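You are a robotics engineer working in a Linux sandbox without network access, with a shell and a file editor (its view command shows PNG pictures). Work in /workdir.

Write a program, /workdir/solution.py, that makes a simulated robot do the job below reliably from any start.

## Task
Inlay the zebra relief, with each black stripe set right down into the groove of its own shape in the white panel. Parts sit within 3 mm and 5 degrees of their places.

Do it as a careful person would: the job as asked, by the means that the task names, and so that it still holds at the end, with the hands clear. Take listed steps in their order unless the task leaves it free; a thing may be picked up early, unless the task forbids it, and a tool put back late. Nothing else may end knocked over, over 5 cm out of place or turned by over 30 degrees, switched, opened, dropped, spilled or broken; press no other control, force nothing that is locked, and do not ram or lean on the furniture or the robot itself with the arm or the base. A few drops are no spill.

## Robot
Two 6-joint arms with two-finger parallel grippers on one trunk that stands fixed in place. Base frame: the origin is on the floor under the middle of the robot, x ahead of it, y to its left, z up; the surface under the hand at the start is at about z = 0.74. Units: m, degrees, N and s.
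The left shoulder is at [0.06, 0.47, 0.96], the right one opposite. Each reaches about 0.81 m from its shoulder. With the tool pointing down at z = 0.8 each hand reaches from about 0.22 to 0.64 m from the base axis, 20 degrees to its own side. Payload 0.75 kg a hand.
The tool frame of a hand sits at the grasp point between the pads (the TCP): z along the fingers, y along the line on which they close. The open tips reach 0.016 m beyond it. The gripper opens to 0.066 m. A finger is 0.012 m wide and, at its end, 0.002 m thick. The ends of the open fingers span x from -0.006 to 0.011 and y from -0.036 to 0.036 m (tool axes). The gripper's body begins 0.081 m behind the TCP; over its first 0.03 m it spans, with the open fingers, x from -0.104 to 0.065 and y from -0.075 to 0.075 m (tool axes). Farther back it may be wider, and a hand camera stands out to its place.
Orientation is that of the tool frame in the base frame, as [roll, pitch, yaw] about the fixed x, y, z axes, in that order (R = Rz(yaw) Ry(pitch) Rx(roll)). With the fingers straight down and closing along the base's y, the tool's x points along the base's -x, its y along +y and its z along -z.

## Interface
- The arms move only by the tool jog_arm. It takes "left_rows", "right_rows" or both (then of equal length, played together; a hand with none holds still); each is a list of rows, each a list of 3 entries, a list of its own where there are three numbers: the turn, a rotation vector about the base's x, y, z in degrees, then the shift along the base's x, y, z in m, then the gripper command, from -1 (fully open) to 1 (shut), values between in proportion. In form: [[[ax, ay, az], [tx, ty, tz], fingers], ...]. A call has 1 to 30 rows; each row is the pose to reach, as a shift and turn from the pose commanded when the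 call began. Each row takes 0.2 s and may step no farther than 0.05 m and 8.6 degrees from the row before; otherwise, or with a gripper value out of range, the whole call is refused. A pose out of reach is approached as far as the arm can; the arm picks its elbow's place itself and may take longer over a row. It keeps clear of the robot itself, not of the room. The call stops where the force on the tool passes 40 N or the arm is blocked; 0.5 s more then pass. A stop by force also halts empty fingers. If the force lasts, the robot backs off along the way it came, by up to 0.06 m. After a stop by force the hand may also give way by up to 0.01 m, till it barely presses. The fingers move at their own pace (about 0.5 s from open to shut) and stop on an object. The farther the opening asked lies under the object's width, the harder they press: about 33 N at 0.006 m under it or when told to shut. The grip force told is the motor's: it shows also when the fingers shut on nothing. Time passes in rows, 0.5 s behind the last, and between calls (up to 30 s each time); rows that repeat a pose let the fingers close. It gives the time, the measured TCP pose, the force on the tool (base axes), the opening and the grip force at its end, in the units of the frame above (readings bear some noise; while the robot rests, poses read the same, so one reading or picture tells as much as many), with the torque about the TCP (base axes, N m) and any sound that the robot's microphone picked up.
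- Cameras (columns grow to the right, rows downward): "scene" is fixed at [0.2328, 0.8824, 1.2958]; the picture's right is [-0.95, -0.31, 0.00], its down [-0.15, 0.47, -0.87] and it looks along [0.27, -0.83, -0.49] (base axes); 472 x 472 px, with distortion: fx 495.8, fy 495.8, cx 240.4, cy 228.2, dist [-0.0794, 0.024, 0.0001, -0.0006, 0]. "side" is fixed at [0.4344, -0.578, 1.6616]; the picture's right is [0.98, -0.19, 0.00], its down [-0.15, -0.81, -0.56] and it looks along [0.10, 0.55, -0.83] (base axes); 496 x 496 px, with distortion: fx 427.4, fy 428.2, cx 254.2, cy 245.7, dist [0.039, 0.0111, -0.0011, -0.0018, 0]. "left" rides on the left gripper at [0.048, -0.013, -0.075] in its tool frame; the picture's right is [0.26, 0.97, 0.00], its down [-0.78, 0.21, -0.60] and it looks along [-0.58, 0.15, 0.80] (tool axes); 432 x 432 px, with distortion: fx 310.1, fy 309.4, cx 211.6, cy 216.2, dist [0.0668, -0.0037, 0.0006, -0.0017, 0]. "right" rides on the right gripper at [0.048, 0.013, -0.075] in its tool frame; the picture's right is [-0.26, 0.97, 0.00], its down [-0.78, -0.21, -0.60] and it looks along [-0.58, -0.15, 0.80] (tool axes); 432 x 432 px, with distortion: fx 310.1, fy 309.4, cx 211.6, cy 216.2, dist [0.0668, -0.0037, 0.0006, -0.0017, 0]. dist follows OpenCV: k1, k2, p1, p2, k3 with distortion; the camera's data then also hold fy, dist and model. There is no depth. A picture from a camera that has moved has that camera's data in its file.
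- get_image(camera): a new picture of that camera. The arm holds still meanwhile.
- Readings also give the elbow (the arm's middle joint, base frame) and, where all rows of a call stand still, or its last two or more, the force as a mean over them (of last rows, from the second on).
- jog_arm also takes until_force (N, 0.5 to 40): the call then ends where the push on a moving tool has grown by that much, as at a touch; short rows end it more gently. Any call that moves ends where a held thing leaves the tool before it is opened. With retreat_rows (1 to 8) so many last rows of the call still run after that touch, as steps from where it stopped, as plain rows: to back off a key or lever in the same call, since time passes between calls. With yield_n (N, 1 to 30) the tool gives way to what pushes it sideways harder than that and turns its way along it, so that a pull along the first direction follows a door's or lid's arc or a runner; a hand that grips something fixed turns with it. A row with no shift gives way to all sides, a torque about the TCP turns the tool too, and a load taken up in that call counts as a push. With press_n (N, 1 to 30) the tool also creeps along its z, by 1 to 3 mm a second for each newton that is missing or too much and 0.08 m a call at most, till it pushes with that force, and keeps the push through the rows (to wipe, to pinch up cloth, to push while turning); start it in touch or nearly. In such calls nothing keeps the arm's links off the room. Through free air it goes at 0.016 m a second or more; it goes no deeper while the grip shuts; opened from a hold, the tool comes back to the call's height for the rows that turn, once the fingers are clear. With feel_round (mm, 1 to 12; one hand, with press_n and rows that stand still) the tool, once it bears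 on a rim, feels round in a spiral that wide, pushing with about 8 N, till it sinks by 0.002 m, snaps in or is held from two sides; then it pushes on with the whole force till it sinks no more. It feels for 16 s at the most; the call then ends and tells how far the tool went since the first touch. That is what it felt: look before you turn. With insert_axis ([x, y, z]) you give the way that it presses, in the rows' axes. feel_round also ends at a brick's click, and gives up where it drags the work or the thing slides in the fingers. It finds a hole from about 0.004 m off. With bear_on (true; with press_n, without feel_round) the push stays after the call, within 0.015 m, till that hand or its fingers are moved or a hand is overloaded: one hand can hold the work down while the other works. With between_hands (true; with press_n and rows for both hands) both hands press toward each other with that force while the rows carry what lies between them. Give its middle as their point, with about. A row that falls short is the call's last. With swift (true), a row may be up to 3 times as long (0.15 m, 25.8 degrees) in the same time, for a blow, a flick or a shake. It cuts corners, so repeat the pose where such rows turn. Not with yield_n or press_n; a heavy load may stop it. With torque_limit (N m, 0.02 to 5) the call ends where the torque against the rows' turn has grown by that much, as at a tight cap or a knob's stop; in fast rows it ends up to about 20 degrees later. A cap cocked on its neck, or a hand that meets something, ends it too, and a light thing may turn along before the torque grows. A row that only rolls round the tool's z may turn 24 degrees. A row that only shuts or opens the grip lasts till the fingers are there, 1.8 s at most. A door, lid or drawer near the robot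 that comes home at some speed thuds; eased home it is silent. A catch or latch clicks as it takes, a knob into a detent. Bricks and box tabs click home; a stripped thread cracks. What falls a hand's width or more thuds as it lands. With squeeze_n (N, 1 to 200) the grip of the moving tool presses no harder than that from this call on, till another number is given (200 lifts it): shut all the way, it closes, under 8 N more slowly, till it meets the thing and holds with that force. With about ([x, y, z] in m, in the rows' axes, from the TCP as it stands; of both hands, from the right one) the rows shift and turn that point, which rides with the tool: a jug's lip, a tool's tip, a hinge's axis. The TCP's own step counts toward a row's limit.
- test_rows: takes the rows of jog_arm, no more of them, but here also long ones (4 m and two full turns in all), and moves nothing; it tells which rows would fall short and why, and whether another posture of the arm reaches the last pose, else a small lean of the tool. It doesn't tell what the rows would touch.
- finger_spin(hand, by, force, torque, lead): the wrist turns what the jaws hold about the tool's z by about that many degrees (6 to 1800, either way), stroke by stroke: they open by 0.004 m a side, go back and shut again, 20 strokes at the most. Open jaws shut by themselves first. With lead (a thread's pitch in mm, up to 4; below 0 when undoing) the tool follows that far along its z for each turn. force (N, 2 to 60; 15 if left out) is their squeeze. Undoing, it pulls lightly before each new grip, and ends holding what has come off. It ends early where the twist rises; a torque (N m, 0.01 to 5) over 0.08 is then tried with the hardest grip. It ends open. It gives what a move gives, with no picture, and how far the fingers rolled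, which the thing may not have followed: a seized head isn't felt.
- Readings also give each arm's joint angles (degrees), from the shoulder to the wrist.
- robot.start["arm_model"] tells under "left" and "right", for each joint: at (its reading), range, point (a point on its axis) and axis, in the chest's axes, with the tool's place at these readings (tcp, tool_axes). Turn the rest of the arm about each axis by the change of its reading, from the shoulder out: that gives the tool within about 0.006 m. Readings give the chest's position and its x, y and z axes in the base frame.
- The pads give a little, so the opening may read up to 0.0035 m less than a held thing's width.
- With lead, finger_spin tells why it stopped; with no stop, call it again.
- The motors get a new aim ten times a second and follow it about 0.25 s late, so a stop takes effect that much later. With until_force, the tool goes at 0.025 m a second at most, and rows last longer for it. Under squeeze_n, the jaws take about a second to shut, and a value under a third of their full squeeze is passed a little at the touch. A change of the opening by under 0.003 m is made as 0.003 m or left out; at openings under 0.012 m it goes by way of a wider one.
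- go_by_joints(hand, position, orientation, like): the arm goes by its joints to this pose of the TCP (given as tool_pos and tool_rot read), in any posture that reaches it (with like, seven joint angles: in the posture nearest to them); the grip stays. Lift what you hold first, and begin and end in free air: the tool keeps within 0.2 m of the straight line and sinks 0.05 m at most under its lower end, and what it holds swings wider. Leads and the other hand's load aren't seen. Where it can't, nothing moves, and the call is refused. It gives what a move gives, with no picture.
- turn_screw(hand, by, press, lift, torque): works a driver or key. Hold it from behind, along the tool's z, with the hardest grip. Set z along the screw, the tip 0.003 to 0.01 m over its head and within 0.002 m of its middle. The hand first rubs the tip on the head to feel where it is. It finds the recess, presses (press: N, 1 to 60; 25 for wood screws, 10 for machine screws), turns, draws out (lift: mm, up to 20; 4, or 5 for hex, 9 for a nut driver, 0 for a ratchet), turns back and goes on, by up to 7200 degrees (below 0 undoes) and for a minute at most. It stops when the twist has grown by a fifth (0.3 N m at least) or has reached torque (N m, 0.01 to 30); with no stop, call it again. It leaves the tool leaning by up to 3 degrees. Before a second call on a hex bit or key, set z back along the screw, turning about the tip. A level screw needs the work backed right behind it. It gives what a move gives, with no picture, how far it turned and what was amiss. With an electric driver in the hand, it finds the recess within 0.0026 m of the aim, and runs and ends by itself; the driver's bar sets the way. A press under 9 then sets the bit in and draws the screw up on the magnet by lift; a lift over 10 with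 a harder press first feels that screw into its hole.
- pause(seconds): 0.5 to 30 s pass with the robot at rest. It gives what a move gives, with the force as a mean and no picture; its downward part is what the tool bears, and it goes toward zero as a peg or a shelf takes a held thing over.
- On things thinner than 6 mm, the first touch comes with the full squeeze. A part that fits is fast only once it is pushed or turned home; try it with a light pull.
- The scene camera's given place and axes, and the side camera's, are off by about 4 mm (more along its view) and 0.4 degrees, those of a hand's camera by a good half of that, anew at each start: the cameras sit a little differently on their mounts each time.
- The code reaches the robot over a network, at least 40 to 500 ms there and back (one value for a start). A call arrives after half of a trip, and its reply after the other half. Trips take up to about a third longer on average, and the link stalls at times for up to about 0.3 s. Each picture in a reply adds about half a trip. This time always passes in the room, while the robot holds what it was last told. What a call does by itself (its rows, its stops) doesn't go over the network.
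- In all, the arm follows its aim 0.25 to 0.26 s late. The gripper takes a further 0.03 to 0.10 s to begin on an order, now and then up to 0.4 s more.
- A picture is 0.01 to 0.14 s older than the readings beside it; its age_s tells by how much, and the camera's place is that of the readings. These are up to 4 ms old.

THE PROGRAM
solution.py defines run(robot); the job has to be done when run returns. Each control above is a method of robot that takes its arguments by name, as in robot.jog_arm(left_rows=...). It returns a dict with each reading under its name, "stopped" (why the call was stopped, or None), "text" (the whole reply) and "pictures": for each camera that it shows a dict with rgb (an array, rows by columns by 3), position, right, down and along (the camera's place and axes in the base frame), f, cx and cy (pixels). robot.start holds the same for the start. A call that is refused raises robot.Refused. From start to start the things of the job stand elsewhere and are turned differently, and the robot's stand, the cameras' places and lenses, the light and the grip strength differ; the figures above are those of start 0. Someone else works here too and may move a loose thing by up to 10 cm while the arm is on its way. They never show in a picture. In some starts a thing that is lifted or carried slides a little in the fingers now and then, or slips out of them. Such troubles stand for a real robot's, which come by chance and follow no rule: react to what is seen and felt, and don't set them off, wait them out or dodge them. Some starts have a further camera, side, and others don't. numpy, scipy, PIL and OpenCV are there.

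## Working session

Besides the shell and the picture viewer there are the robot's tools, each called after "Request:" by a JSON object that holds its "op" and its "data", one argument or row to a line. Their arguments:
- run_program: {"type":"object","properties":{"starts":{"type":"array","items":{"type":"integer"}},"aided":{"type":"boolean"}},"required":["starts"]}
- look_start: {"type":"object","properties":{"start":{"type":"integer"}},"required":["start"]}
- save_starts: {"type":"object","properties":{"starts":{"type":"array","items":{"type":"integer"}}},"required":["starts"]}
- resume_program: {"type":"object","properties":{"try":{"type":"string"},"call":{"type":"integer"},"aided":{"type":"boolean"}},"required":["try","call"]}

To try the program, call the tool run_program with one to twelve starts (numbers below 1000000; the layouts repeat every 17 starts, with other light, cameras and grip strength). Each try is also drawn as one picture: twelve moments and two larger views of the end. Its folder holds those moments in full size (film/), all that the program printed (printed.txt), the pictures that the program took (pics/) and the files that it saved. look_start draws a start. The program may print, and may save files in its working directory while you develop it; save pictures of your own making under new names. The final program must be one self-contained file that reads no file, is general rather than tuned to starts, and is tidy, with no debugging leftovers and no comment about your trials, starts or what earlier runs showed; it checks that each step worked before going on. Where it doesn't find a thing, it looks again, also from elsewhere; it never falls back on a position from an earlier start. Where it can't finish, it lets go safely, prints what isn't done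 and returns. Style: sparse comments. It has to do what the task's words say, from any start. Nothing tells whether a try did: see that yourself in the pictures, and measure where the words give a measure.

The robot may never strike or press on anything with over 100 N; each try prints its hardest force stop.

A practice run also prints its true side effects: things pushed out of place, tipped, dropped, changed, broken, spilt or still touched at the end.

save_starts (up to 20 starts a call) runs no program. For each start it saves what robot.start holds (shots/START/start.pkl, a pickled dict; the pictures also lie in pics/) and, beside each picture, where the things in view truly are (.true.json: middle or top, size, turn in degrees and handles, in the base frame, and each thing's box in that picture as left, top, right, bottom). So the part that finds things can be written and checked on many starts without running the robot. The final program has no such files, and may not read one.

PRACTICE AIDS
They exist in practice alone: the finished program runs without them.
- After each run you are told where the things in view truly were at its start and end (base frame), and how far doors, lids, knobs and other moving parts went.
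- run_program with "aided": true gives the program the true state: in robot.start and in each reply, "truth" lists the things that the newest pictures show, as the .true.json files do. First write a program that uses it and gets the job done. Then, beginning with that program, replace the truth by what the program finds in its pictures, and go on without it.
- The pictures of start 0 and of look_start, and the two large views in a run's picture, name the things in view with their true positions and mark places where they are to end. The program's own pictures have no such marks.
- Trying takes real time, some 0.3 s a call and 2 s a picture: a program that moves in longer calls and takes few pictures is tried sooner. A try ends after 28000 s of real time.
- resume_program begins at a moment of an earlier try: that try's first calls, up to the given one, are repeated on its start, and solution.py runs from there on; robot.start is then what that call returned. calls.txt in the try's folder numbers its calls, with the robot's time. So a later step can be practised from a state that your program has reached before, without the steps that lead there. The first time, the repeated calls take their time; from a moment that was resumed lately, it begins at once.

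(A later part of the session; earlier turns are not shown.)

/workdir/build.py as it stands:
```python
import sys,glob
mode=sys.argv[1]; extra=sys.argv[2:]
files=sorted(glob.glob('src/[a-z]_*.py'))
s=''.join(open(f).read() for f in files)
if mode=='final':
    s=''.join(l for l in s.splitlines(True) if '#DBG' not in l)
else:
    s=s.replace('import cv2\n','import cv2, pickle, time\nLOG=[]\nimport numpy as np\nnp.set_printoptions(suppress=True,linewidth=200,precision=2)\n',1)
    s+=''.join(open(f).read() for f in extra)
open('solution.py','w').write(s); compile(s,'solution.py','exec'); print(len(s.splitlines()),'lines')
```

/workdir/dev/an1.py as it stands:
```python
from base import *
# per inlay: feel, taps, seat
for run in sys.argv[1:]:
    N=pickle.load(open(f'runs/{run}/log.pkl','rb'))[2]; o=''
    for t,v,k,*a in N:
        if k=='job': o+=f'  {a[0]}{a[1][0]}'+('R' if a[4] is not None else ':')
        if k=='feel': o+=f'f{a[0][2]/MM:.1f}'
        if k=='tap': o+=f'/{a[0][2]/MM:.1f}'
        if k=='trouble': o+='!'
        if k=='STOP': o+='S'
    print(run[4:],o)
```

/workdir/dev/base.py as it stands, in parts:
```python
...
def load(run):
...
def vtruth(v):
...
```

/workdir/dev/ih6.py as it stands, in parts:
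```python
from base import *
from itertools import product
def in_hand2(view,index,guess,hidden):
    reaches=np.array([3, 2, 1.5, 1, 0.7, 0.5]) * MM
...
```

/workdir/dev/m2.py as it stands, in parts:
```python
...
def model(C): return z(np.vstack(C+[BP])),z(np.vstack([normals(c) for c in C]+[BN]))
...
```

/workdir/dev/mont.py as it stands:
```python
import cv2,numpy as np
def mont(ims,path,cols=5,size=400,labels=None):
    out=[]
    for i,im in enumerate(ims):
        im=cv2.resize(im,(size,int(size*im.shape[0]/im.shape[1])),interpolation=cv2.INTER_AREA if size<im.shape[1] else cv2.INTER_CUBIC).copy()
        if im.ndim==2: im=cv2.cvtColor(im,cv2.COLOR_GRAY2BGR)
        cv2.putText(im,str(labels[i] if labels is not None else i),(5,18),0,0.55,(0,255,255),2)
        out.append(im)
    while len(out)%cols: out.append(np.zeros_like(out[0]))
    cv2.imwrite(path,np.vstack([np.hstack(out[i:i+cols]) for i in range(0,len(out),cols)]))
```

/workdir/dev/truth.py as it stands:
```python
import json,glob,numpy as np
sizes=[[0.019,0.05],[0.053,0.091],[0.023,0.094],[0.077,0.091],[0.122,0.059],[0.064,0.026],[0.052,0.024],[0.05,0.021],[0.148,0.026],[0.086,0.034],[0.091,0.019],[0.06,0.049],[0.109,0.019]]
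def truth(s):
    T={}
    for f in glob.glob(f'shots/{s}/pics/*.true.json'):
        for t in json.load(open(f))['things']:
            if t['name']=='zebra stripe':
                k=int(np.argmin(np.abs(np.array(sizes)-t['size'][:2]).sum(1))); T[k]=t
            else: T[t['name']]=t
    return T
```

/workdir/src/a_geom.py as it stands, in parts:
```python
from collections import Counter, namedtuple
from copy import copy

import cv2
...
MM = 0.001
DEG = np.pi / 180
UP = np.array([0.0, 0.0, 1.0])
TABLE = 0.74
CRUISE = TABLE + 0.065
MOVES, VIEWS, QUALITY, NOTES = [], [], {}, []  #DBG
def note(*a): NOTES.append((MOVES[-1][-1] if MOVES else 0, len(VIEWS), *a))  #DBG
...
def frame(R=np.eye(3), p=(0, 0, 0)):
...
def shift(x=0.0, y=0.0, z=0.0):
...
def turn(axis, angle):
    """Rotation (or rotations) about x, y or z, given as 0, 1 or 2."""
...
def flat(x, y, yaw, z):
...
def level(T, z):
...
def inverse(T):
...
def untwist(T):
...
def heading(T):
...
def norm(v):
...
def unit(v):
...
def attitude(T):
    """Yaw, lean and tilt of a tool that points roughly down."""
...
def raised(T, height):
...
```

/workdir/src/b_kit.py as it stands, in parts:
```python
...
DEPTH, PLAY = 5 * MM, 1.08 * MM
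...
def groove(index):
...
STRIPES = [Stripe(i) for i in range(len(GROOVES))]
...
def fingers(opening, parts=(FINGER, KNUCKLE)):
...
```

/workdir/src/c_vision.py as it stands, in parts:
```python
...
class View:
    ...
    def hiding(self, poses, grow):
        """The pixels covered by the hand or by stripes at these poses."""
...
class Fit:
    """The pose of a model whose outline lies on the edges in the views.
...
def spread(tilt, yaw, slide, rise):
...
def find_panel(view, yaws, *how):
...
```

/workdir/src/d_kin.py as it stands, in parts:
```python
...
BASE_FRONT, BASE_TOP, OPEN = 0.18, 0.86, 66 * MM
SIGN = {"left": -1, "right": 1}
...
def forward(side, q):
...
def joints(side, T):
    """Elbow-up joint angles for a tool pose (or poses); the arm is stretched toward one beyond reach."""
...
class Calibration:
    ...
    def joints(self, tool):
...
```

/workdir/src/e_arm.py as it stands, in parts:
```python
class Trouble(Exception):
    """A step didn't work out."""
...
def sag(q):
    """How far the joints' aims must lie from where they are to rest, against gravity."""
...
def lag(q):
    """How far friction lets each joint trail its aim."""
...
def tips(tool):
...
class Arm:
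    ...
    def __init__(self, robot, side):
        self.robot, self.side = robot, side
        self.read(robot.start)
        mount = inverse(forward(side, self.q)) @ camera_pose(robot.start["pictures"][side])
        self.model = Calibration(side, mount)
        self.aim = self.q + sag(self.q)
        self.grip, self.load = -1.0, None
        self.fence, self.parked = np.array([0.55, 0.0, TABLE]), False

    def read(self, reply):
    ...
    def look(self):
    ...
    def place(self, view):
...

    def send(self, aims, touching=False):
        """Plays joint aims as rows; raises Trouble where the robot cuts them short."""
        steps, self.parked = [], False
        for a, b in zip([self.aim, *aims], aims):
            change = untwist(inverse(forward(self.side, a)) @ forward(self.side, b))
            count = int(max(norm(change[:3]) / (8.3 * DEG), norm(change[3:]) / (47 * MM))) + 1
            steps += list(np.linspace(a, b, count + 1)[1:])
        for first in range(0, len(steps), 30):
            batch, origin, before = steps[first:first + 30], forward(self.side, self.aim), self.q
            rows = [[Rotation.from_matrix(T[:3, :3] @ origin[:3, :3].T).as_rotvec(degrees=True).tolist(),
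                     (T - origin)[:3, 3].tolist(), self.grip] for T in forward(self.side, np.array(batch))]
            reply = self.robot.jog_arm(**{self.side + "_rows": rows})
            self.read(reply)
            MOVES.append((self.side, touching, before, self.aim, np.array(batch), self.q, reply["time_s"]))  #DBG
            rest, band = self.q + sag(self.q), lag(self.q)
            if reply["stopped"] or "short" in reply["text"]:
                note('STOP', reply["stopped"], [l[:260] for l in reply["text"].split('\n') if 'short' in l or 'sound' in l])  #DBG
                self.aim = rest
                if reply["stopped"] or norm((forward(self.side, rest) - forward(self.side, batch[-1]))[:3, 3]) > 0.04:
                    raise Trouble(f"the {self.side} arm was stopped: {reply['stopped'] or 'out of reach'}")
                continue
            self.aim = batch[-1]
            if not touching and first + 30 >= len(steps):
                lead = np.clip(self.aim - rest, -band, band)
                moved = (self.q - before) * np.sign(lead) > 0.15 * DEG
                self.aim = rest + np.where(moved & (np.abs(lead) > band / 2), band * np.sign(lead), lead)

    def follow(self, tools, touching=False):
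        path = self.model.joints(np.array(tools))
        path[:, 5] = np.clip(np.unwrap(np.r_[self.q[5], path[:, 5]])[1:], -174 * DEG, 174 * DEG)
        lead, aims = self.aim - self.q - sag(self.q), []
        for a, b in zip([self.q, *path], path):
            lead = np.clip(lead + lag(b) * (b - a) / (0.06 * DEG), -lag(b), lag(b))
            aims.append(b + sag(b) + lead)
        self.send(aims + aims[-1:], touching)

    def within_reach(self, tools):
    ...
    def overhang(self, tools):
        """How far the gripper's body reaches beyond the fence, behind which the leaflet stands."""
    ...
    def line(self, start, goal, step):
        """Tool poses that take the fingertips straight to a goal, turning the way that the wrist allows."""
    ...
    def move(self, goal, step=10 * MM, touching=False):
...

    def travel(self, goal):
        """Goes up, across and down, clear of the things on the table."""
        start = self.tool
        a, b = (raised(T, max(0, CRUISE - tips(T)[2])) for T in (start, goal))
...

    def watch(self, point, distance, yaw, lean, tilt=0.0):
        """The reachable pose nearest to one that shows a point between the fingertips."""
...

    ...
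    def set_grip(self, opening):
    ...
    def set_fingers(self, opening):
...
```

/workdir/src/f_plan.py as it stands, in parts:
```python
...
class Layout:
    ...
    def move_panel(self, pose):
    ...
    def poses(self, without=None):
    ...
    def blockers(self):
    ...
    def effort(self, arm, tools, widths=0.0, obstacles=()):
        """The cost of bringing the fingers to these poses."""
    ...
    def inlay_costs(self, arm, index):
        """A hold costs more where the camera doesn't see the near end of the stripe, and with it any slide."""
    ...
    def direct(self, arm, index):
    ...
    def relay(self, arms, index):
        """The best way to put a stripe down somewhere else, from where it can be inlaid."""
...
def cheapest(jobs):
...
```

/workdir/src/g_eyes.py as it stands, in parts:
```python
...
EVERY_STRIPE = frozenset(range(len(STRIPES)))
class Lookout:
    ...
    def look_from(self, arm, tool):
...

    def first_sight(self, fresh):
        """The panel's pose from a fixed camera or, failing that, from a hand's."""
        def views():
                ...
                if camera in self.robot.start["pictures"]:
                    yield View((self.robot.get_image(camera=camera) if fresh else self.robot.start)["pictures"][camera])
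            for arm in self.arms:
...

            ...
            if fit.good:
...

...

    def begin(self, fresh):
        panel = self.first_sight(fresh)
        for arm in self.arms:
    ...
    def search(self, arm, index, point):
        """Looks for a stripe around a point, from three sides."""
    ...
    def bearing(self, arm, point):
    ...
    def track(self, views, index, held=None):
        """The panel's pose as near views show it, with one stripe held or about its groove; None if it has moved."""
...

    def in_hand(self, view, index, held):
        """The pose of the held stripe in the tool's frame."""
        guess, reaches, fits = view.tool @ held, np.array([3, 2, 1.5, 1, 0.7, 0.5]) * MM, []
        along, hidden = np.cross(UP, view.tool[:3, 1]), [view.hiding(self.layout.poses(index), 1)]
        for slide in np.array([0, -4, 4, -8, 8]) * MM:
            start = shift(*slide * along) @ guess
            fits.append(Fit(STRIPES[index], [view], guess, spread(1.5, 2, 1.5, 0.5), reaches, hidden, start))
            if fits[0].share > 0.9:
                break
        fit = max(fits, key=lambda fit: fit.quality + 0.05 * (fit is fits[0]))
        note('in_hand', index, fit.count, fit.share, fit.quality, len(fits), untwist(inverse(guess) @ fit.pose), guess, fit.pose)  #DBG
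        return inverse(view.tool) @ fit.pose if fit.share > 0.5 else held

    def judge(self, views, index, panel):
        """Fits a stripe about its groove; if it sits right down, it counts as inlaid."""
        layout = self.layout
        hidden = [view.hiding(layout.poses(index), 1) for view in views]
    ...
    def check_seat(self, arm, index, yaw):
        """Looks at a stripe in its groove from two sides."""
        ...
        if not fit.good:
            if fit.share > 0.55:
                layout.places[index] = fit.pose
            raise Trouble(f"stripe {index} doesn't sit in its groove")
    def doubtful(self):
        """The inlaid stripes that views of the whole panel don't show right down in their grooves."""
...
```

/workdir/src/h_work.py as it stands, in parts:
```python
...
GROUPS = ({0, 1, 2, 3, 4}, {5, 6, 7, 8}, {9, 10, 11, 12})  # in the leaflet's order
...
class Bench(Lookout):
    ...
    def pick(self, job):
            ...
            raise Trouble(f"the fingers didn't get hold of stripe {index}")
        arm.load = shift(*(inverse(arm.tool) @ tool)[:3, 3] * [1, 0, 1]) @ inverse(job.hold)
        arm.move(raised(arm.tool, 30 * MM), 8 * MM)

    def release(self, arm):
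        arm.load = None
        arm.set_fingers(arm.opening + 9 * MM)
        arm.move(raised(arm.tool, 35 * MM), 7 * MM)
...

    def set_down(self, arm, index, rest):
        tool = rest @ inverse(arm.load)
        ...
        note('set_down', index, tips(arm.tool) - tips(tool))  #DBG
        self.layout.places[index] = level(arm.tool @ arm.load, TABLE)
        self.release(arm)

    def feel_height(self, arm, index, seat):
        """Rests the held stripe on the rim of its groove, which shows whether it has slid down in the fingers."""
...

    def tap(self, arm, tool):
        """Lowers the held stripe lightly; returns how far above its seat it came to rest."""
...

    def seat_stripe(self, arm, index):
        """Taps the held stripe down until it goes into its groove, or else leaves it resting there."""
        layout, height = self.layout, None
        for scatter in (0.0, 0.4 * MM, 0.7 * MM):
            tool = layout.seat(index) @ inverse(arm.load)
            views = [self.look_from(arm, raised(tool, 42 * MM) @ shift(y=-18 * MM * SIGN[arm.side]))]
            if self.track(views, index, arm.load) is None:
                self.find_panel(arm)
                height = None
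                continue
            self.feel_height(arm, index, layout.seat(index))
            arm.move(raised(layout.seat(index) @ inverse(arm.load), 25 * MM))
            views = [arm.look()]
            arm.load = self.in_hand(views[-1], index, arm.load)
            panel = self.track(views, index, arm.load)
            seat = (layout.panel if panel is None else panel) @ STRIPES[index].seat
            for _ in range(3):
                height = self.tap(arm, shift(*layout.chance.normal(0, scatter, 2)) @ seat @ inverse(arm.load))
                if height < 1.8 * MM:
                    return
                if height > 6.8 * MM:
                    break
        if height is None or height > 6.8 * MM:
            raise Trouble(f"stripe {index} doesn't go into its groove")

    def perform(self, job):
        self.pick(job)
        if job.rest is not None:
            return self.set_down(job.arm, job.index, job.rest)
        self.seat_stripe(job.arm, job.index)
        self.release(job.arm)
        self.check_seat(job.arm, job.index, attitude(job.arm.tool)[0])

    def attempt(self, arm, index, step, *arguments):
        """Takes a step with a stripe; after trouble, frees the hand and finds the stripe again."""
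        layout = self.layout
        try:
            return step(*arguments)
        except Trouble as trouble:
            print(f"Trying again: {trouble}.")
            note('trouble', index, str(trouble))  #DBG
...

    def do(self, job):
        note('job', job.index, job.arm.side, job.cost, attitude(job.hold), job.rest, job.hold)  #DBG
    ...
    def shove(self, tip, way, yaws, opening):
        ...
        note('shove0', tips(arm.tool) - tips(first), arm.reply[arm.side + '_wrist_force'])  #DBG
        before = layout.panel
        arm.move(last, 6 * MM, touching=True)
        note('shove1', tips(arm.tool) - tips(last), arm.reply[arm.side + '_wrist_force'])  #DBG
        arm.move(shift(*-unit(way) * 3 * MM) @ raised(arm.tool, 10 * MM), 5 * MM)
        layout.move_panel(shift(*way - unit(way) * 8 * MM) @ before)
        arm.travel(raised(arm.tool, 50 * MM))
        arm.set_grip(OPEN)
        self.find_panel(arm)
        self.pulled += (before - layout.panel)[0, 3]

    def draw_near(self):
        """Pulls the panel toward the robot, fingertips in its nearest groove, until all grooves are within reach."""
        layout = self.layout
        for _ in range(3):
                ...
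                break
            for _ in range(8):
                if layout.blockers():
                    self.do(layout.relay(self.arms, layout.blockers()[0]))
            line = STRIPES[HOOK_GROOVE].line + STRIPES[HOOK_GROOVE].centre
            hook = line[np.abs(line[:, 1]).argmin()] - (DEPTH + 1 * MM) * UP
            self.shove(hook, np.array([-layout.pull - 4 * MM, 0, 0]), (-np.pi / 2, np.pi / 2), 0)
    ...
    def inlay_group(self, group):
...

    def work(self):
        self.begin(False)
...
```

```bash
cd /workdir; cat > dev/q1.py <<'E'
from base import *
P,V,N,M=load('015_start106')
for m in M[-2:]:
    side,touch,before,aim,batch,q,t=m
    print(side,t,before/DEG,aim/DEG); print(batch/DEG); print('->',q/DEG)
job=[n for n in N if n[2]=='job'][-1]; print(job[-2]@job[-1], joints('left',job[-2]@job[-1])/DEG)
E
python dev/q1.py; python - <<'E'
import pickle
s=pickle.load(open('/workdir/shots/0/start.pkl','rb'))
for k in ('left','right'): print([j['range'] for j in s['arm_model'][k]['joints']] if 'joints' in s['arm_model'][k] else s['arm_model'][k])
E
tail -20 runs/015_start106/printed.txt
```

```text
left 694.3 [ 39.99  23.31 128.98   1.73  52.57 162.64] [ 40.06  23.27 128.63   1.58  52.53 162.53]
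[[ 40.05  20.1  129.06   1.51  54.17 162.82]
 [ 40.04  18.71 129.18   1.47  55.53 162.97]
 [ 40.02  17.35 129.01   1.43  56.92 163.04]
 [ 40.01  16.   128.53   1.39  58.32 163.1 ]
 [ 40.01  16.   128.53   1.39  58.32 163.1 ]]
-> [ 39.93  17.58 129.02   1.71  57.84 162.86]
left 701.5 [ 39.93  17.58 129.02   1.71  57.84 162.86] [ 40.01  15.77 128.53   1.54  58.09 163.05]
[[ 39.99  13.65 128.16   1.47  60.41 163.16]
 [ 39.97  11.59 127.86   1.42  62.76 163.27]
 [ 39.97  11.59 127.86   1.42  62.76 163.27]
 [ 41.58  13.63 127.44  -1.16  62.99 159.11]
 [ 43.1   13.74 127.26  -3.74  62.87 155.32]
 [ 44.33  13.89 126.99  -6.44  62.3  151.32]
 [ 45.35  14.   126.8   -9.21  61.93 147.19]
 [ 46.41  12.28 127.78 -11.96  61.22 143.11]
 [ 47.46  11.79 128.31 -14.69  60.21 139.09]
 [ 48.44  11.33 129.1  -17.43  58.91 135.09]
 [ 49.45  10.67 130.24 -20.16  57.34 131.21]
 [ 50.47   9.81 131.71 -22.89  55.5  127.47]
 [ 51.51   8.76 133.49 -25.63  53.44 123.89]
 [ 52.58   7.53 135.55 -28.38  51.19 120.47]
 [ 53.66   6.13 137.85 -31.18  48.79 117.23]
 [ 54.63   4.65 140.25 -34.05  46.25 114.05]
 [ 54.66   3.39 142.25 -37.25  43.49 110.28]
 [ 53.62   2.28 143.98 -40.67  40.45 106.03]
 [ 52.47   1.16 145.71 -44.19  37.16 101.63]
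 [ 51.19  -0.08 147.57 -47.72  33.7   97.25]
 [ 49.76  -1.42 149.52 -51.25  30.09  92.85]
 [ 48.22  -2.82 151.51 -54.73  26.38  88.38]
 [ 46.38  -3.11 151.94 -57.33  22.72  82.78]
 [ 43.33  -2.9  151.94 -59.25  18.53  75.46]
 [ 39.79  -2.69 151.94 -59.51  14.08  66.17]
 [ 35.85  -2.48 151.94 -55.12   9.55  52.31]
 [ 31.67  -2.29 151.94 -36.98   5.49  24.2 ]
 [ 27.43  -2.13 151.95  15.19   4.3  -37.98]
 [ 23.31  -2.01 151.95  48.81   7.94 -81.5 ]
 [ 19.48  -1.91 151.95  57.46  12.27 -99.83]]
-> [ 28.63  -1.58 152.3    1.47   3.84 -22.96]
[[ 0.65  0.74 -0.17  0.32]
 [ 0.65 -0.66 -0.39  0.36]
 [-0.4   0.14 -0.9   0.77]
 [ 0.    0.    0.    1.  ]] [   5.24   22.08  131.91   37.75   41.19 -160.01]
{'at': [41.63, 11.46, 0.01, 81.42, 0.0, 87.84, 41.43], 'range': [[-175.0, 175.0], [-104.0, 70.0], [0.0, 0.0], [2.0, 178.0], [-175.0, 175.0], [-105.0, 126.0], [-175.0, 175.0]], 'point': [[0.06, 0.47, -0.048], [0.06, 0.47, 0.0], [0.06, 0.47, 0.0], [0.1482, 0.3916, 0.2822], [0.2975, 0.2589, 0.2721], [0.3722, 0.1926, 0.2671], [0.3712, 0.1935, 0.1624]], 'axis': [[0.0, 0.0, -1.0], [0.6643, 0.7475, 0.0], [0.0, 0.0, 0.0], [0.6643, 0.7475, 0.0], [-0.7465, 0.6634, 0.0503], [0.6643, 0.7475, 0.0], [0.0094, -0.0083, 0.9999]], 'slides': [False, False, False, False, False, False, False], 'tcp': [0.3704, 0.1943, 0.0674], 'tool_axes': [[-1.0, 0.0026, 0.0086], [0.0026, 1.0, 0.0083], [-0.0086, 0.0083, -0.9999]]}
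{'at': [60.98, 21.16, 0.0, 59.81, 0.08, 99.7, 60.76], 'range': [[-175.0, 175.0], [-104.0, 70.0], [0.0, 0.0], [2.0, 178.0], [-175.0, 175.0], [-105.0, 126.0], [-175.0, 175.0]], 'point': [[0.06, -0.47, -0.0481], [0.06, -0.47, 0.0], [0.06, -0.47, 0.0], [0.1395, -0.3267, 0.2583], [0.2353, -0.154, 0.2896], [0.2832, -0.0677, 0.3053], [0.2825, -0.0687, 0.2006]], 'axis': [[0.0, 0.0, 1.0], [-0.8744, 0.4852, 0.0], [0.0, 0.0, 0.0], [-0.8744, 0.4852, 0.0], [0.4792, 0.8636, 0.1569], [-0.8745, 0.485, 0.0014], [-0.0069, -0.0096, -0.9999]], 'slides': [False, False, False, False, False, False, False], 'tcp': [0.2819, -0.0696, 0.1056], 'tool_axes': [[-1.0, -0.0032, 0.0061], [-0.0032, 0.9999, -0.0096], [-0.0061, -0.0096, -0.9999]]}
    return self.set_down(job.arm, job.index, job.rest)
           ~~~~~~~~~~~~~^^^^^^^^^^^^^^^^^^^^^^^^^^^^^^
  File "solution.py", line 1179, in set_down
    arm.travel(raised(tool, 18 * MM))
    ~~~~~~~~~~^^^^^^^^^^^^^^^^^^^^^^^
  File "solution.py", line 755, in travel
    self.follow([*rise, *self.within_reach(across[:-1]), b, *fall])
    ~~~~~~~~~~~^^^^^^^^^^^^^^^^^^^^^^^^^^^^^^^^^^^^^^^^^^^^^^^^^^^^
  File "solution.py", line 718, in follow
    self.send(aims + aims[-1:], touching)
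    ~~~~~~~~~^^^^^^^^^^^^^^^^^^^^^^^^^^^^
  File "solution.py", line 695, in send
    reply = self.robot.jog_arm(**{self.side + "_rows": rows})
           ~~~~~~~~~~~~^^
Refused: row 1 steps farther than a row can; nothing moved
Not inlaid: [8, 9, 10, 11, 12]
```

```bash
cd /workdir; python - <<'E'
import re
def sub(f,a,b):
    s=open(f).read(); assert s.count(a)==1,(f,a,s.count(a)); open(f,'w').write(s.replace(a,b))
sub('src/a_geom.py','from copy import copy\n','from itertools import product\n')
# ---- arm
s=open('src/e_arm.py').read()
a=s.index('    def send(self'); b=s.index('    def follow(self')
s=s[:a]+'''    def next_row(self, aim, goal):
        """The aim as far toward a goal as one row may step."""
        while True:
            change = untwist(inverse(forward(self.side, aim)) @ forward(self.side, goal))
            if norm(change[:3]) < 8.3 * DEG and norm(change[3:]) < 47 * MM and norm(goal - aim) < 30 * DEG:
                return goal
            goal = (aim + goal) / 2

    def send(self, aims, touching=False):
        """Plays joint aims as rows; raises Trouble where the robot cuts them short."""
        aims, self.parked = list(aims), False
        while aims:
            batch, origin, before = [self.aim], forward(self.side, self.aim), self.q
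            while aims and len(batch) <= 30:
                batch.append(self.next_row(batch[-1], aims[0]))
                if batch[-1] is aims[0]:
                    aims.pop(0)
            rows = [[Rotation.from_matrix(T[:3, :3] @ origin[:3, :3].T).as_rotvec(degrees=True).tolist(),
                     (T - origin)[:3, 3].tolist(), self.grip] for T in forward(self.side, np.array(batch[1:]))]
            try:
                reply = self.robot.jog_arm(**{self.side + "_rows": rows})
            except self.robot.Refused as refusal:
                raise Trouble(f"the {self.side} arm refused to move: {refusal}")
            self.read(reply)
            MOVES.append((self.side, touching, before, self.aim, np.array(batch[1:]), self.q, reply["time_s"]))  #DBG
            self.aim, rest, band = batch[-1], self.q + sag(self.q), lag(self.q)
            if reply["stopped"] or "short" in reply["text"]:
                note('STOP', reply["stopped"], [l[:260] for l in reply["text"].split('\\n') if 'short' in l or 'sound' in l])  #DBG
                self.aim = rest
                if reply["stopped"] or norm((forward(self.side, rest) - forward(self.side, batch[-1]))[:3, 3]) > 0.04:
                    raise Trouble(f"the {self.side} arm was stopped: {reply['stopped'] or 'out of reach'}")
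            elif not touching and not aims:
                lead = np.clip(self.aim - rest, -band, band)
                moved = (self.q - before) * np.sign(lead) > 0.15 * DEG
                self.aim = rest + np.where(moved & (np.abs(lead) > band / 2), band * np.sign(lead), lead)

'''+s[b:]
a=s.index('    def travel(self'); b=s.index('    def watch(self')
s=s[:a]+'''    def crossing(self, a, b):
        """Tool poses from one to another that stay within reach and this side of the fence."""
        across = self.line(a, b, 30 * MM)
        beyond, row = self.overhang(across), np.arange(1, len(across) + 1)
        allowed = np.maximum(np.maximum(self.overhang(a) - row * 0.01, beyond[-1] - (len(across) - row) * 0.01), 0)
        across = frame(p=np.outer(np.maximum(beyond - allowed, 0), [-1, 0, 0])) @ across
        return [*self.within_reach(across[:-1]), b]

    def travel(self, goal):
        """Goes up, across and down, clear of the things on the table; higher where the wrist would come straight."""
        start = self.tool
        for height in CRUISE + np.arange(6) * 30 * MM:
            a, b = (raised(T, max(0, height - tips(T)[2])) for T in (start, goal))
            across = self.crossing(a, b)
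            if self.model.joints(np.array(across))[:, 4].min() > 14 * DEG:
                break
        rise = [*self.line(start, a, 15 * MM), a] if tips(start)[2] < height - 8 * MM else []
        fall = [b, *self.line(b, goal, 10 * MM)] if tips(goal)[2] < height - 1 * MM else []
        self.follow([*rise, *across, *fall])

'''+s[b:]
s=s.replace("self.grip, self.load = -1.0, None","self.grip, self.cargo, self.load = -1.0, None, None")
open('src/e_arm.py','w').write(s)
# ---- eyes
s=open('src/g_eyes.py').read()
a=s.index('    def in_hand(self'); b=s.index('    def judge(self')
s=s[:a]+'''    def in_hand(self, view, index, held):
        """The pose of the held stripe in the tool's frame; it may have slid or turned in the fingers."""
        pivot, hidden = flat(*tips(view.tool)[:2], attitude(view.tool)[0], 0), [view.hiding(self.layout.poses(index), 1)]
        guess, reaches = inverse(pivot) @ view.tool @ held, np.array([3, 2, 1.5, 1, 0.7, 0.5]) * MM

        def merit(fit):
            slip = inverse(pivot) @ fit.pose @ inverse(guess)
            return fit.quality - 0.008 * norm(slip[:2, 3]) / MM - 0.004 * abs(heading(slip)) / DEG

        starts = [flat(slide * MM, 0, yaw * DEG, 0) for slide, yaw in product(range(-8, 9, 4), range(-12, 13, 4))]
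        fit = max((Fit(STRIPES[index], [view], pivot @ start @ guess, spread(1.5, 3, 2, 0.5), reaches, hidden)
                   for start in starts), key=merit)
        note('in_hand', index, fit.count, fit.share, fit.quality, 0, untwist(inverse(pivot @ guess) @ fit.pose), pivot @ guess, fit.pose)  #DBG
        return inverse(view.tool) @ fit.pose if fit.share > 0.55 else held

'''+s[b:]
s=s.replace('''    def first_sight(self, fresh):''','''    def first_sight(self):''')
s=s.replace('''yield View((self.robot.get_image(camera=camera) if fresh else self.robot.start)["pictures"][camera])''','''yield View(self.robot.get_image(camera=camera)["pictures"][camera])''')
s=s.replace('''    def begin(self, fresh):
        panel = self.first_sight(fresh)''','''    def begin(self):
        panel = self.first_sight()''')
s=s.replace("if fit.share > 0.55:\n                layout.places","if fit.share > 0.82:\n                layout.places")
open('src/g_eyes.py','w').write(s)
E
grep -n "start=None\|start is None" src/c_vision.py; grep -n "Fit(" src/*.py | cut -c1-200
```

```text
95:    def __init__(self, model, views, guess, spread, reaches, hidden=None, start=None):
96:        self.pose = guess if start is None else start
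src/c_vision.py:166:    fit = Fit(model, [view], guess, leeway, np.array([9, 9, 7, 7, 5, 5, 3, 2, 1, 0.6]) * MM)
src/c_vision.py:241:    fits = [Fit(model, [views[i]], guess, leeway, STRIPE_REACHES) for i in best]
src/c_vision.py:257:        fits.append(Fit(stripe, views, start, spread(3, 3, 2, 2), STRIPE_REACHES[1:], hidden))
src/g_eyes.py:142:            fit = Fit(model, views, layout.panel, spread(0.4, 2, 4, 1.5), np.array(reaches) * MM, hidden)
src/g_eyes.py:159:        fit = max((Fit(STRIPES[index], [view], pivot @ start @ guess, spread(1.5, 3, 2, 0.5), reaches, hidden)
```

```bash
cd /workdir; python - <<'E'
def sub(f,a,b):
    s=open(f).read(); assert s.count(a)==1,(f,a,s.count(a)); open(f,'w').write(s.replace(a,b))
sub('src/c_vision.py','''reaches, hidden=None, start=None):
        self.pose = guess if start is None else start
''','''reaches, hidden=None):
        self.pose = guess
''')
f='src/h_work.py'
sub(f,'''        arm.load = shift(*(inverse(arm.tool) @ tool)[:3, 3] * [1, 0, 1]) @ inverse(job.hold)
''','''        arm.cargo, arm.load = index, shift(*(inverse(arm.tool) @ tool)[:3, 3] * [1, 0, 1]) @ inverse(job.hold)
''')
sub(f,'''        arm.load = None
        arm.set_fingers(arm.opening + 9 * MM)''','''        arm.cargo = None
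        arm.set_fingers(arm.opening + 9 * MM)''')
sub(f,'def set_down(self, arm, index, rest):','def set_down(self, arm, rest):')
sub(f,'self.layout.places[index] = level(arm.tool @ arm.load, TABLE)','self.layout.places[arm.cargo] = level(arm.tool @ arm.load, TABLE)')
s=open(f).read()
a=s.index('    def feel_height(self'); b=s.index('    def tap(self')
s=s[:a]+'''    def feel_height(self, arm, index):
        """Rests the held stripe on the rim of its groove, which shows how high it sits in the fingers."""
        chord = STRIPES[index].line[-1] - STRIPES[index].line[0]
        tool = self.layout.seat(index) @ shift(*np.cross(UP, unit(chord)) * 5 * MM + DEPTH * UP) @ inverse(arm.load)
        arm.move(raised(tool, 13 * MM), 8 * MM)
        for depth in (4 * MM, 7 * MM):
            arm.move(raised(tool, -depth), 3 * MM, touching=True)
            slide = (tips(arm.tool) - tips(tool))[2]
            if slide > 2 * MM - depth:
                break
        note('feel', tips(arm.tool) - tips(tool), arm.opening)  #DBG
        if not -4.5 * MM < slide < 12 * MM:
            raise Trouble(f"stripe {index} doesn't rest on the panel as it should")
        arm.load = inverse(arm.tool) @ raised(arm.tool, -slide) @ arm.load
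        arm.move(raised(arm.tool, 10 * MM), 5 * MM)

'''+s[b:]
a=s.index('    def seat_stripe(self'); b=s.index('    def do(self')
s=s[:a]+'''    def seat_stripe(self, arm, index):
        """Taps the held stripe down until it goes into its groove."""
        layout = self.layout
        for scatter, low_enough in np.array([(0, 1.5), (0.4, 2.1), (0.7, 2.8)]) * MM:
            tool = layout.seat(index) @ inverse(arm.load)
            view = self.look_from(arm, raised(tool, 42 * MM) @ shift(y=-18 * MM * SIGN[arm.side]))
            if self.track([view], index, arm.load) is None:
                self.find_panel(arm)
                continue
            self.feel_height(arm, index)
            arm.move(raised(layout.seat(index) @ inverse(arm.load), 25 * MM))
            view = arm.look()
            arm.load = self.in_hand(view, index, arm.load)
            panel = self.track([view], index, arm.load)
            seat = (layout.panel if panel is None else panel) @ STRIPES[index].seat
            for _ in range(3):
                height = self.tap(arm, shift(*layout.chance.normal(0, scatter, 2)) @ seat @ inverse(arm.load))
                if height < low_enough:
                    return
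                if height > 6.8 * MM:
                    break
        raise Trouble(f"stripe {index} doesn't go into its groove")

    def perform(self, job):
        self.pick(job)
        if job.rest is not None:
            return self.set_down(job.arm, job.rest)
        self.seat_stripe(job.arm, job.index)
        self.release(job.arm)
        self.check_seat(job.arm, job.index, attitude(job.arm.tool)[0])

    def attempt(self, arm, index, step, *arguments):
        """Takes a step with a stripe; after trouble, frees the hand and finds the stripe again."""
        try:
            step(*arguments)
        except Trouble as trouble:
            print(f"Setback: {trouble}.")
            note('trouble', index, str(trouble))  #DBG
            self.layout.failures[index] += 1
            point = tips(arm.tool)
            persist(self.free_hand, arm)
            if index not in self.layout.poses():
                self.search(arm, index, point)

    def free_hand(self, arm):
        """Sets down what the hand still holds, on a free spot nearby."""
        layout = self.layout
        if arm.cargo is not None:
            arm.set_fingers(0)
        if arm.cargo is not None and arm.opening > 6 * MM:
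            rests, costs = layout.rests(arm.cargo)
            costs += layout.effort(arm, rests @ inverse(arm.load)) + 5 * norm(rests[:, :3, 3] - tips(arm.tool))
            self.set_down(arm, rests[np.argmin(costs + layout.chance.random(len(costs)))])
        elif tips(arm.tool)[2] < CRUISE - 15 * MM:
            self.release(arm)
        arm.cargo = None
        arm.set_grip(OPEN)

'''+s[b:]
a=s.index("        before = layout.panel\n        arm.move(last"); b=s.index('    def draw_near(self')
s=s[:a]+'''        before = layout.panel
        try:
            arm.move(last, 6 * MM, touching=True)
            note('shove1', tips(arm.tool) - tips(last), arm.reply[arm.side + '_wrist_force'])  #DBG
            arm.move(shift(*-unit(way) * 3 * MM) @ raised(arm.tool, 10 * MM), 5 * MM)
            layout.move_panel(shift(*way - unit(way) * 8 * MM) @ before)
        finally:
            arm.travel(raised(arm.tool, 50 * MM))
            arm.set_grip(OPEN)
            self.find_panel(arm)
            self.pulled += (before - layout.panel)[0, 3]

'''+s[b:]
sub_a='''            for _ in range(8):
                if layout.blockers():
                    self.do(layout.relay(self.arms, layout.blockers()[0]))
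'''
assert sub_a in s
s=s.replace(sub_a,'''            for _ in range(8):
                jobs = [layout.relay(self.arms, index) for index in layout.blockers()]
                if jobs and np.isfinite(cheapest(jobs).cost):
                    self.do(cheapest(jobs))
''')
a=s.index('    def work(self')
s=s[:a]+'''    def verify(self):
        """Whether all the stripes that were inlaid still show so."""
        layout, before = self.layout, set(self.layout.inlaid)
        for index in self.doubtful():
            arm = min(self.arms, key=lambda arm: layout.inlay_costs(arm, index).min())
            self.attempt(arm, index, self.check_seat, arm, index, self.bearing(arm, layout.seat(index)[:3, 3]))
        return before == set(layout.inlaid)

    def work(self):
        self.let_go()
        for _ in range(3):
            for group in GROUPS:
                self.draw_near()
                self.inlay_group(group)
            if self.verify():
                break

    def let_go(self):
        for arm in self.arms:
            self.free_hand(arm)


def persist(step, *arguments, tries=4):
    """Takes a step, and anew after trouble; returns whether it worked."""
    for _ in range(tries):
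        try:
            step(*arguments)
            return True
        except (Trouble, ValueError) as trouble:
            print(f"Setback: {trouble}.")
            note('trouble', -1, str(trouble))  #DBG
            if not isinstance(trouble, Trouble): import traceback; traceback.print_exc(file=__import__('sys').stdout)  #DBG
    return False


def run(robot):
    bench, left_over = Bench(robot), EVERY_STRIPE
    if persist(bench.begin):
        persist(bench.work, tries=8)
        persist(bench.let_go)
        if not persist(bench.push_back):
            print("The panel isn't back in its place.")
        left_over -= set(bench.layout.inlaid)
    persist(bench.use, None)
    print(f"Not inlaid: stripes {sorted(left_over)}." if left_over else "All the stripes are inlaid.")
'''
open(f,'w').write(s)
open('dev/wrap.py','w').write('''

_run = globals().get('experiment', run)
def run(robot):
    try: _run(robot)
    except Exception: import traceback; traceback.print_exc(file=__import__('sys').stdout)
    for v in VIEWS: v.rgb = v.rgb.astype(np.uint8); v.dulled = {}
    pickle.dump((None, [v.__dict__ for v in VIEWS], NOTES, MOVES), open('log.pkl', 'wb'))
''')
s=open('build.py').read().replace("for f in extra)","for f in extra+['dev/wrap.py'])"); open('build.py','w').write(s)
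E
grep -n "arm.load is\|\.load = None" src/*.py; python build.py dbg
```

```text
1424 lines
```

```bash
cd /workdir; python - <<'E'
def sub(f,a,b):
    s=open(f).read(); assert s.count(a)==1,(f,a,s.count(a)); open(f,'w').write(s.replace(a,b))
sub('src/h_work.py','''            persist(self.free_hand, arm)
''','''            if not persist(self.free_hand, arm):
                raise
''')
E
cat > dev/x7.py <<'E'

def experiment(robot):
    b = Bench(robot); b.begin(); b.draw_near(); L = b.layout; rng = np.random.default_rng(3)
    for group in ({1, 3, 4}, {8}): b.inlay_group(group)
    for trial in range(22):
        free = [i for i in L.places if i not in L.inlaid]
        jobs = [j for j in (cheapest([L.direct(a, i) for a in b.arms]) for i in free) if j.cost < 14]
        if not jobs: break
        job = jobs[rng.integers(len(jobs))]; arm, index = job.arm, job.index
        try:
            b.pick(job)
            if trial % 3 == 2: goal = L.seat(index) @ shift(*rng.normal(0, 0.03, 2)) @ turn(2, rng.normal() * .4) @ inverse(arm.load)
            else:
                rests, costs = L.rests(index); costs += L.effort(arm, rests @ inverse(arm.load))
                goal = rests[np.argmin(costs + 3 * rng.random(len(costs)))] @ inverse(arm.load)
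            goal = raised(goal, CRUISE - tips(goal)[2]); d = rng.normal(size=2); d = np.r_[unit(d), 0]
            arm.travel(shift(*-d * 0.06) @ goal)
            w = arm.opening; arm.set_grip(w + 4 * MM); arm.cargo = None
            arm.move(shift(*d * 0.03) @ goal, 25 * MM); arm.set_grip(OPEN)
            note('drop', index, trial)
            b.search(arm, index, tips(goal))
        except Trouble as t:
            note('trouble', index, str(t)); p = tips(arm.tool); b.free_hand(arm)
            if index not in L.poses(): b.search(arm, index, p)
E
python build.py dbg dev/x7.py
```

```text
1449 lines
```

Request:
{"op": "run_program", "data": {
  "starts": [110,112],
  "aided": true
}}

```text
start 110: the program ran to its end; ended at 871 s after 502 calls; force stops 0; side effects: none; picture: runs/016_start110/film.png
truly, at the start (base frame, m): zebra stripe middle [0.575, 0.26, 0.749], turned 141.0 degrees; zebra stripe middle [0.446, 0.295, 0.749], turned 11.0 degrees; zebra stripe middle [0.499, -0.195, 0.749], turned 6.0 degrees; zebra stripe middle [0.565, 0.386, 0.749], turned -35.0 degrees; zebra stripe middle [0.321, -0.235, 0.749], turned 94.0 degrees; zebra stripe middle [0.355, -0.41, 0.749], turned 114.0 degrees; zebra stripe middle [0.664, -0.387, 0.749], turned -60.0 degrees; zebra stripe middle [0.326, 0.241, 0.749], turned 54.0 degrees; zebra stripe middle [0.313, 0.36, 0.749], turned -117.0 degrees; zebra stripe middle [0.432, 0.426, 0.749], turned 102.0 degrees; zebra stripe middle [0.438, -0.227, 0.749], turned -97.0 degrees; zebra stripe middle [0.613, -0.2, 0.749], turned -112.0 degrees; zebra stripe middle [0.389, -0.24, 0.749], turned 96.0 degrees; grooved panel middle [0.492, 0.055, 0.751], turned -90.0 degrees; zebra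 leaflet middle [0.733, 0.089, 0.873], turned -89.0 degrees
truly, at the end (base frame, m): zebra stripe middle [0.298, 0.505, 0.75], turned -144.0 degrees; zebra stripe middle [0.458, 0.161, 0.766], turned -88.0 degrees; zebra stripe middle [0.396, 0.01, 0.779], turned -174.0 degrees; zebra stripe middle [0.46, 0.047, 0.766], turned -89.0 degrees; zebra stripe middle [0.479, -0.014, 0.766], turned -89.0 degrees; zebra stripe middle [0.598, -0.235, 0.749], turned 175.0 degrees; zebra stripe middle [0.579, -0.323, 0.749], turned -42.0 degrees; zebra stripe middle [0.326, 0.241, 0.749], turned 54.0 degrees; zebra stripe middle [0.392, -0.002, 0.766], turned -88.0 degrees; zebra stripe middle [0.404, 0.165, 0.772], turned -87.0 degrees; zebra stripe middle [0.41, 0.034, 0.779], turned -85.0 degrees; zebra stripe middle [0.347, 0.024, 0.776], turned -3.0 degrees; zebra stripe middle [0.171, 0.052, 0.053], turned 92.0 degrees; grooved panel middle [0.413, 0.056, 0.751], turned -89.0 degrees; zebra leaflet middle [0.733, 0.089, 0.873], turned -89.0 degrees

start 112: the program ran to its end; ended at 1080 s after 562 calls; force stops 0; side effects: zb stripe1 on the floor; zb stripe12 on the floor; picture: runs/016_start112/film.png
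truly, at the start (base frame, m): zebra stripe middle [0.586, 0.232, 0.749], turned -94.0 degrees; zebra stripe middle [0.527, 0.349, 0.749], turned 12.0 degrees; zebra stripe middle [0.554, -0.246, 0.749], turned -16.0 degrees; zebra stripe middle [0.632, 0.317, 0.749], turned -14.0 degrees; zebra stripe middle [0.377, -0.229, 0.749], turned 77.0 degrees; zebra stripe middle [0.63, -0.274, 0.749], turned 174.0 degrees; zebra stripe middle [0.534, -0.381, 0.749], turned -58.0 degrees; zebra stripe middle [0.439, 0.276, 0.749], turned 73.0 degrees; zebra stripe middle [0.355, 0.355, 0.749], turned 62.0 degrees; zebra stripe middle [0.45, 0.419, 0.749], turned 90.0 degrees; zebra stripe middle [0.497, -0.162, 0.749], turned -82.0 degrees; zebra stripe middle [0.634, -0.182, 0.749], turned 116.0 degrees; zebra stripe middle [0.456, -0.289, 0.749], turned 83.0 degrees; grooved panel middle [0.542, 0.055, 0.751], turned -90.0 degrees
truly, at the end (base frame, m): zebra stripe middle [0.363, 0.416, 0.009], turned -10.0 degrees; zebra stripe middle [0.469, 0.159, 0.766], turned -89.0 degrees; zebra stripe middle [0.554, -0.246, 0.749], turned -16.0 degrees; zebra stripe middle [0.47, 0.046, 0.766], turned -89.0 degrees; zebra stripe middle [0.489, -0.015, 0.766], turned -89.0 degrees; zebra stripe middle [0.49, -0.271, 0.751], turned 127.0 degrees; zebra stripe middle [0.405, -0.395, 0.749], turned -92.0 degrees; zebra stripe middle [0.544, 0.365, 0.749], turned 30.0 degrees; zebra stripe middle [0.403, -0.004, 0.766], turned -89.0 degrees; zebra stripe middle [0.367, 0.154, 0.77], turned -85.0 degrees; zebra stripe middle [0.423, -0.371, 0.747], turned 142.0 degrees; zebra stripe middle [0.178, -0.037, 0.053], turned -150.0 degrees; zebra stripe middle [0.32, 0.129, 0.771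], turned -81.0 degrees; flower heart middle [0.362, -0.505, 0.747], turned -90.0 degrees; small petal ring middle [0.432, -0.5, 0.744], turned -90.0 degrees; grooved panel middle [0.423, 0.054, 0.751], turned -89.0 degrees
```

```bash
cd /workdir; cat > dev/dr1.py <<'E'
from base import *
for run in sys.argv[1:]:
    P,V,N,M=load(run)
    for i,(t,v,k,*a) in enumerate(N):
        if k=='drop':
            idx=a[0]; tr=None
            for w in V[v:v+3]: tr=vtruth(w).get(idx,tr)
            f=next(n for n in N[i:] if n[2]=='found')[3].get(idx)
            print(run[-3:],f'v{v} s{idx}', tr and (tr['centre'],tr['yaw']+90,'tilt',tr['tilt']), '| found', f and (f[0],f[1][:3,3].round(3),round(heading(f[1])/DEG)))
        if k in('trouble','STOP'): print('   ',t,k,a)
    print(' inlays',end=' ')
E
python dev/dr1.py 016_start110 016_start112; python dev/an1.py 016_start110 016_start112; cat runs/016_start11[02]/printed.txt | head -30
```

```text
110 v51 s11 ([0.627, -0.17, 0.749], -34.0, 'tilt', 0) | found (np.float64(0.6), array([ 0.63, -0.19,  0.74]), -35)
110 v55 s9 ([0.561, 0.458, 0.749], 118.0, 'tilt', 0) | found (np.float64(0.69), array([0.57, 0.44, 0.74]), 117)
110 v59 s9 ([0.404, 0.165, 0.772], 3.0, 'tilt', 90) | found None
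110 v63 s7 ([0.326, 0.241, 0.749], 144.0, 'tilt', 0) | found (np.float64(0.61), array([ 0.58, -0.34,  0.74]), -125)
110 v67 s0 ([0.438, 0.233, 0.749], 85.0, 'tilt', 0) | found (np.float64(0.65), array([0.45, 0.21, 0.74]), 84)
110 v71 s11 ([0.358, 0.03, 0.777], 96.0, 'tilt', 90) | found None
    537.9 trouble [7, "stripe 7 isn't where it was"]
110 v79 s12 ([0.494, -0.261, 0.749], 244.0, 'tilt', 0) | found (np.float64(0.59), array([ 0.5 , -0.28,  0.74]), -116)
    595.3 STOP [None, ['right hand out of reach, approached as far as the arm can: row 2 (row 2: joint 2 at its end (1 is at the shoulder); short by 0.021 m and 1.0 degrees)']]
    595.3 trouble [6, 'the right arm was stopped: out of reach']
110 v87 s5 ([0.546, -0.374, 0.749], -1.0, 'tilt', 0) | found (np.float64(0.71), array([ 0.55, -0.39,  0.74]), 0)
110 v91 s5 ([0.42, -0.4, 0.749], 49.0, 'tilt', 0) | found (np.float64(0.69), array([ 0.42, -0.42,  0.74]), 49)
110 v95 s5 ([0.509, -0.043, 0.771], -73.0, 'tilt', 0) | found (np.float64(0.84), array([ 0.52, -0.06,  0.76]), -74)
110 v99 s0 ([0.298, 0.505, 0.75], -54.0, 'tilt', 90) | found None
110 v103 s5 ([0.598, -0.235, 0.749], 265.0, 'tilt', 180) | found None
110 v107 s10 ([0.41, 0.034, 0.779], 5.0, 'tilt', 55) | found None
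110 v111 s12 ([0.499, -0.159, 0.749], 211.0, 'tilt', 0) | found (np.float64(0.65), array([ 0.51, -0.18,  0.74]), -149)
    834.3 STOP ['stopped in row 17 (right hand): the held thing left the tool; the commanded pose is now the measured one', []]
    834.3 trouble [12, 'the right arm was stopped: stopped in row 17 (right hand): the held thing left the tool; the commanded pose is now the measured one']
110 v119 s12 ([0.171, 0.052, 0.053], 182.0, 'tilt', 90) | found None
 inlays 112 v51 s11 ([0.301, -0.185, 0.749], 185.0, 'tilt', 0) | found (np.float64(0.84), array([ 0.29, -0.18,  0.74]), -176)
112 v55 s0 ([0.61, 0.38, 0.749], -59.0, 'tilt', 0) | found (np.float64(0.87), array([0.61, 0.38, 0.74]), -59)
112 v59 s5 ([0.5, -0.026, 0.771], 13.0, 'tilt', 0) | found (np.float64(0.83), array([ 0.49, -0.02,  0.76]), 13)
    495.5 STOP ['stopped in row 5 (right hand): the held thing left the tool; the commanded pose is now the measured one', []]
    495.5 trouble [6, 'the right arm was stopped: stopped in row 5 (right hand): the held thing left the tool; the commanded pose is now the measured one']
112 v67 s10 ([0.423, -0.371, 0.747], 232.0, 'tilt', 90) | found None
112 v71 s11 ([0.179, -0.064, 0.053], -72.0, 'tilt', 90) | found None
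112 v75 s12 ([0.392, -0.279, 0.749], 35.0, 'tilt', 0) | found (np.float64(0.89), array([ 0.38, -0.28,  0.74]), 35)
112 v79 s6 ([0.457, -0.351, 0.749], 151.0, 'tilt', 0) | found (np.float64(0.86), array([ 0.45, -0.35,  0.74]), 151)
112 v83 s9 ([0.382, 0.158, 0.771], 15.0, 'tilt', 0) | found (np.float64(0.91), array([0.37, 0.16, 0.76]), 15)
112 v87 s6 ([0.328, -0.412, 0.749], 90.0, 'tilt', 0) | found (np.float64(0.88), array([ 0.32, -0.41,  0.74]), 90)
112 v91 s5 ([0.49, -0.271, 0.751], 217.0, 'tilt', 90) | found None
112 v95 s6 ([0.357, 0.008, 0.771], -7.0, 'tilt', 0) | found (np.float64(0.85), array([0.35, 0.01, 0.76]), -7)
112 v99 s6 ([0.405, -0.395, 0.749], -2.0, 'tilt', 0) | found (np.float64(0.72), array([ 0.4 , -0.4 ,  0.74]), -3)
112 v103 s12 ([0.343, -0.232, 0.749], 158.0, 'tilt', 0) | found (np.float64(0.76), array([ 0.34, -0.23,  0.74]), 158)
112 v107 s12 ([0.32, 0.129, 0.771], 9.0, 'tilt', 0) | found None
112 v111 s0 ([0.363, 0.416, 0.009], 80.0, 'tilt', 180) | found None
112 v115 s9 ([0.345, 0.3, 0.749], -1.0, 'tilt', 0) | found (np.float64(0.88), array([0.34, 0.3 , 0.74]), -1)
112 v119 s9 ([0.392, 0.199, 0.771], 5.0, 'tilt', 0) | found (np.float64(0.83), array([0.39, 0.2 , 0.76]), 5)
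112 v123 s9 ([0.61, 0.391, 0.749], 240.0, 'tilt', 0) | found (np.float64(0.82), array([0.61, 0.39, 0.74]), -120)
112 v127 s7 ([0.478, 0.352, 0.749], 179.0, 'tilt', 0) | found (np.float64(0.87), array([0.47, 0.35, 0.74]), 179)
112 v131 s9 ([0.367, 0.154, 0.77], 5.0, 'tilt', 117) | found None
112 v135 s7 ([0.544, 0.365, 0.749], 120.0, 'tilt', 0) | found (np.float64(0.81), array([0.54, 0.37, 0.74]), 120)
 inlays start110   1l:f1.0/1.9/1.9/0.3  3l:f-0.1/1.2  4r:f0.4/0.4  8l:f-0.0/4.6/4.0/4.9f-0.4/2.8/5.1/5.1f0.3/0.3!S!S!
start112   1l:f-0.1/0.6  3l:f0.1/-0.3  4r:f0.5/-0.2  8l:f-0.1/4.8/4.7/2.4f-1.9/6.1/6.3/6.2f2.0/0.8S!
```

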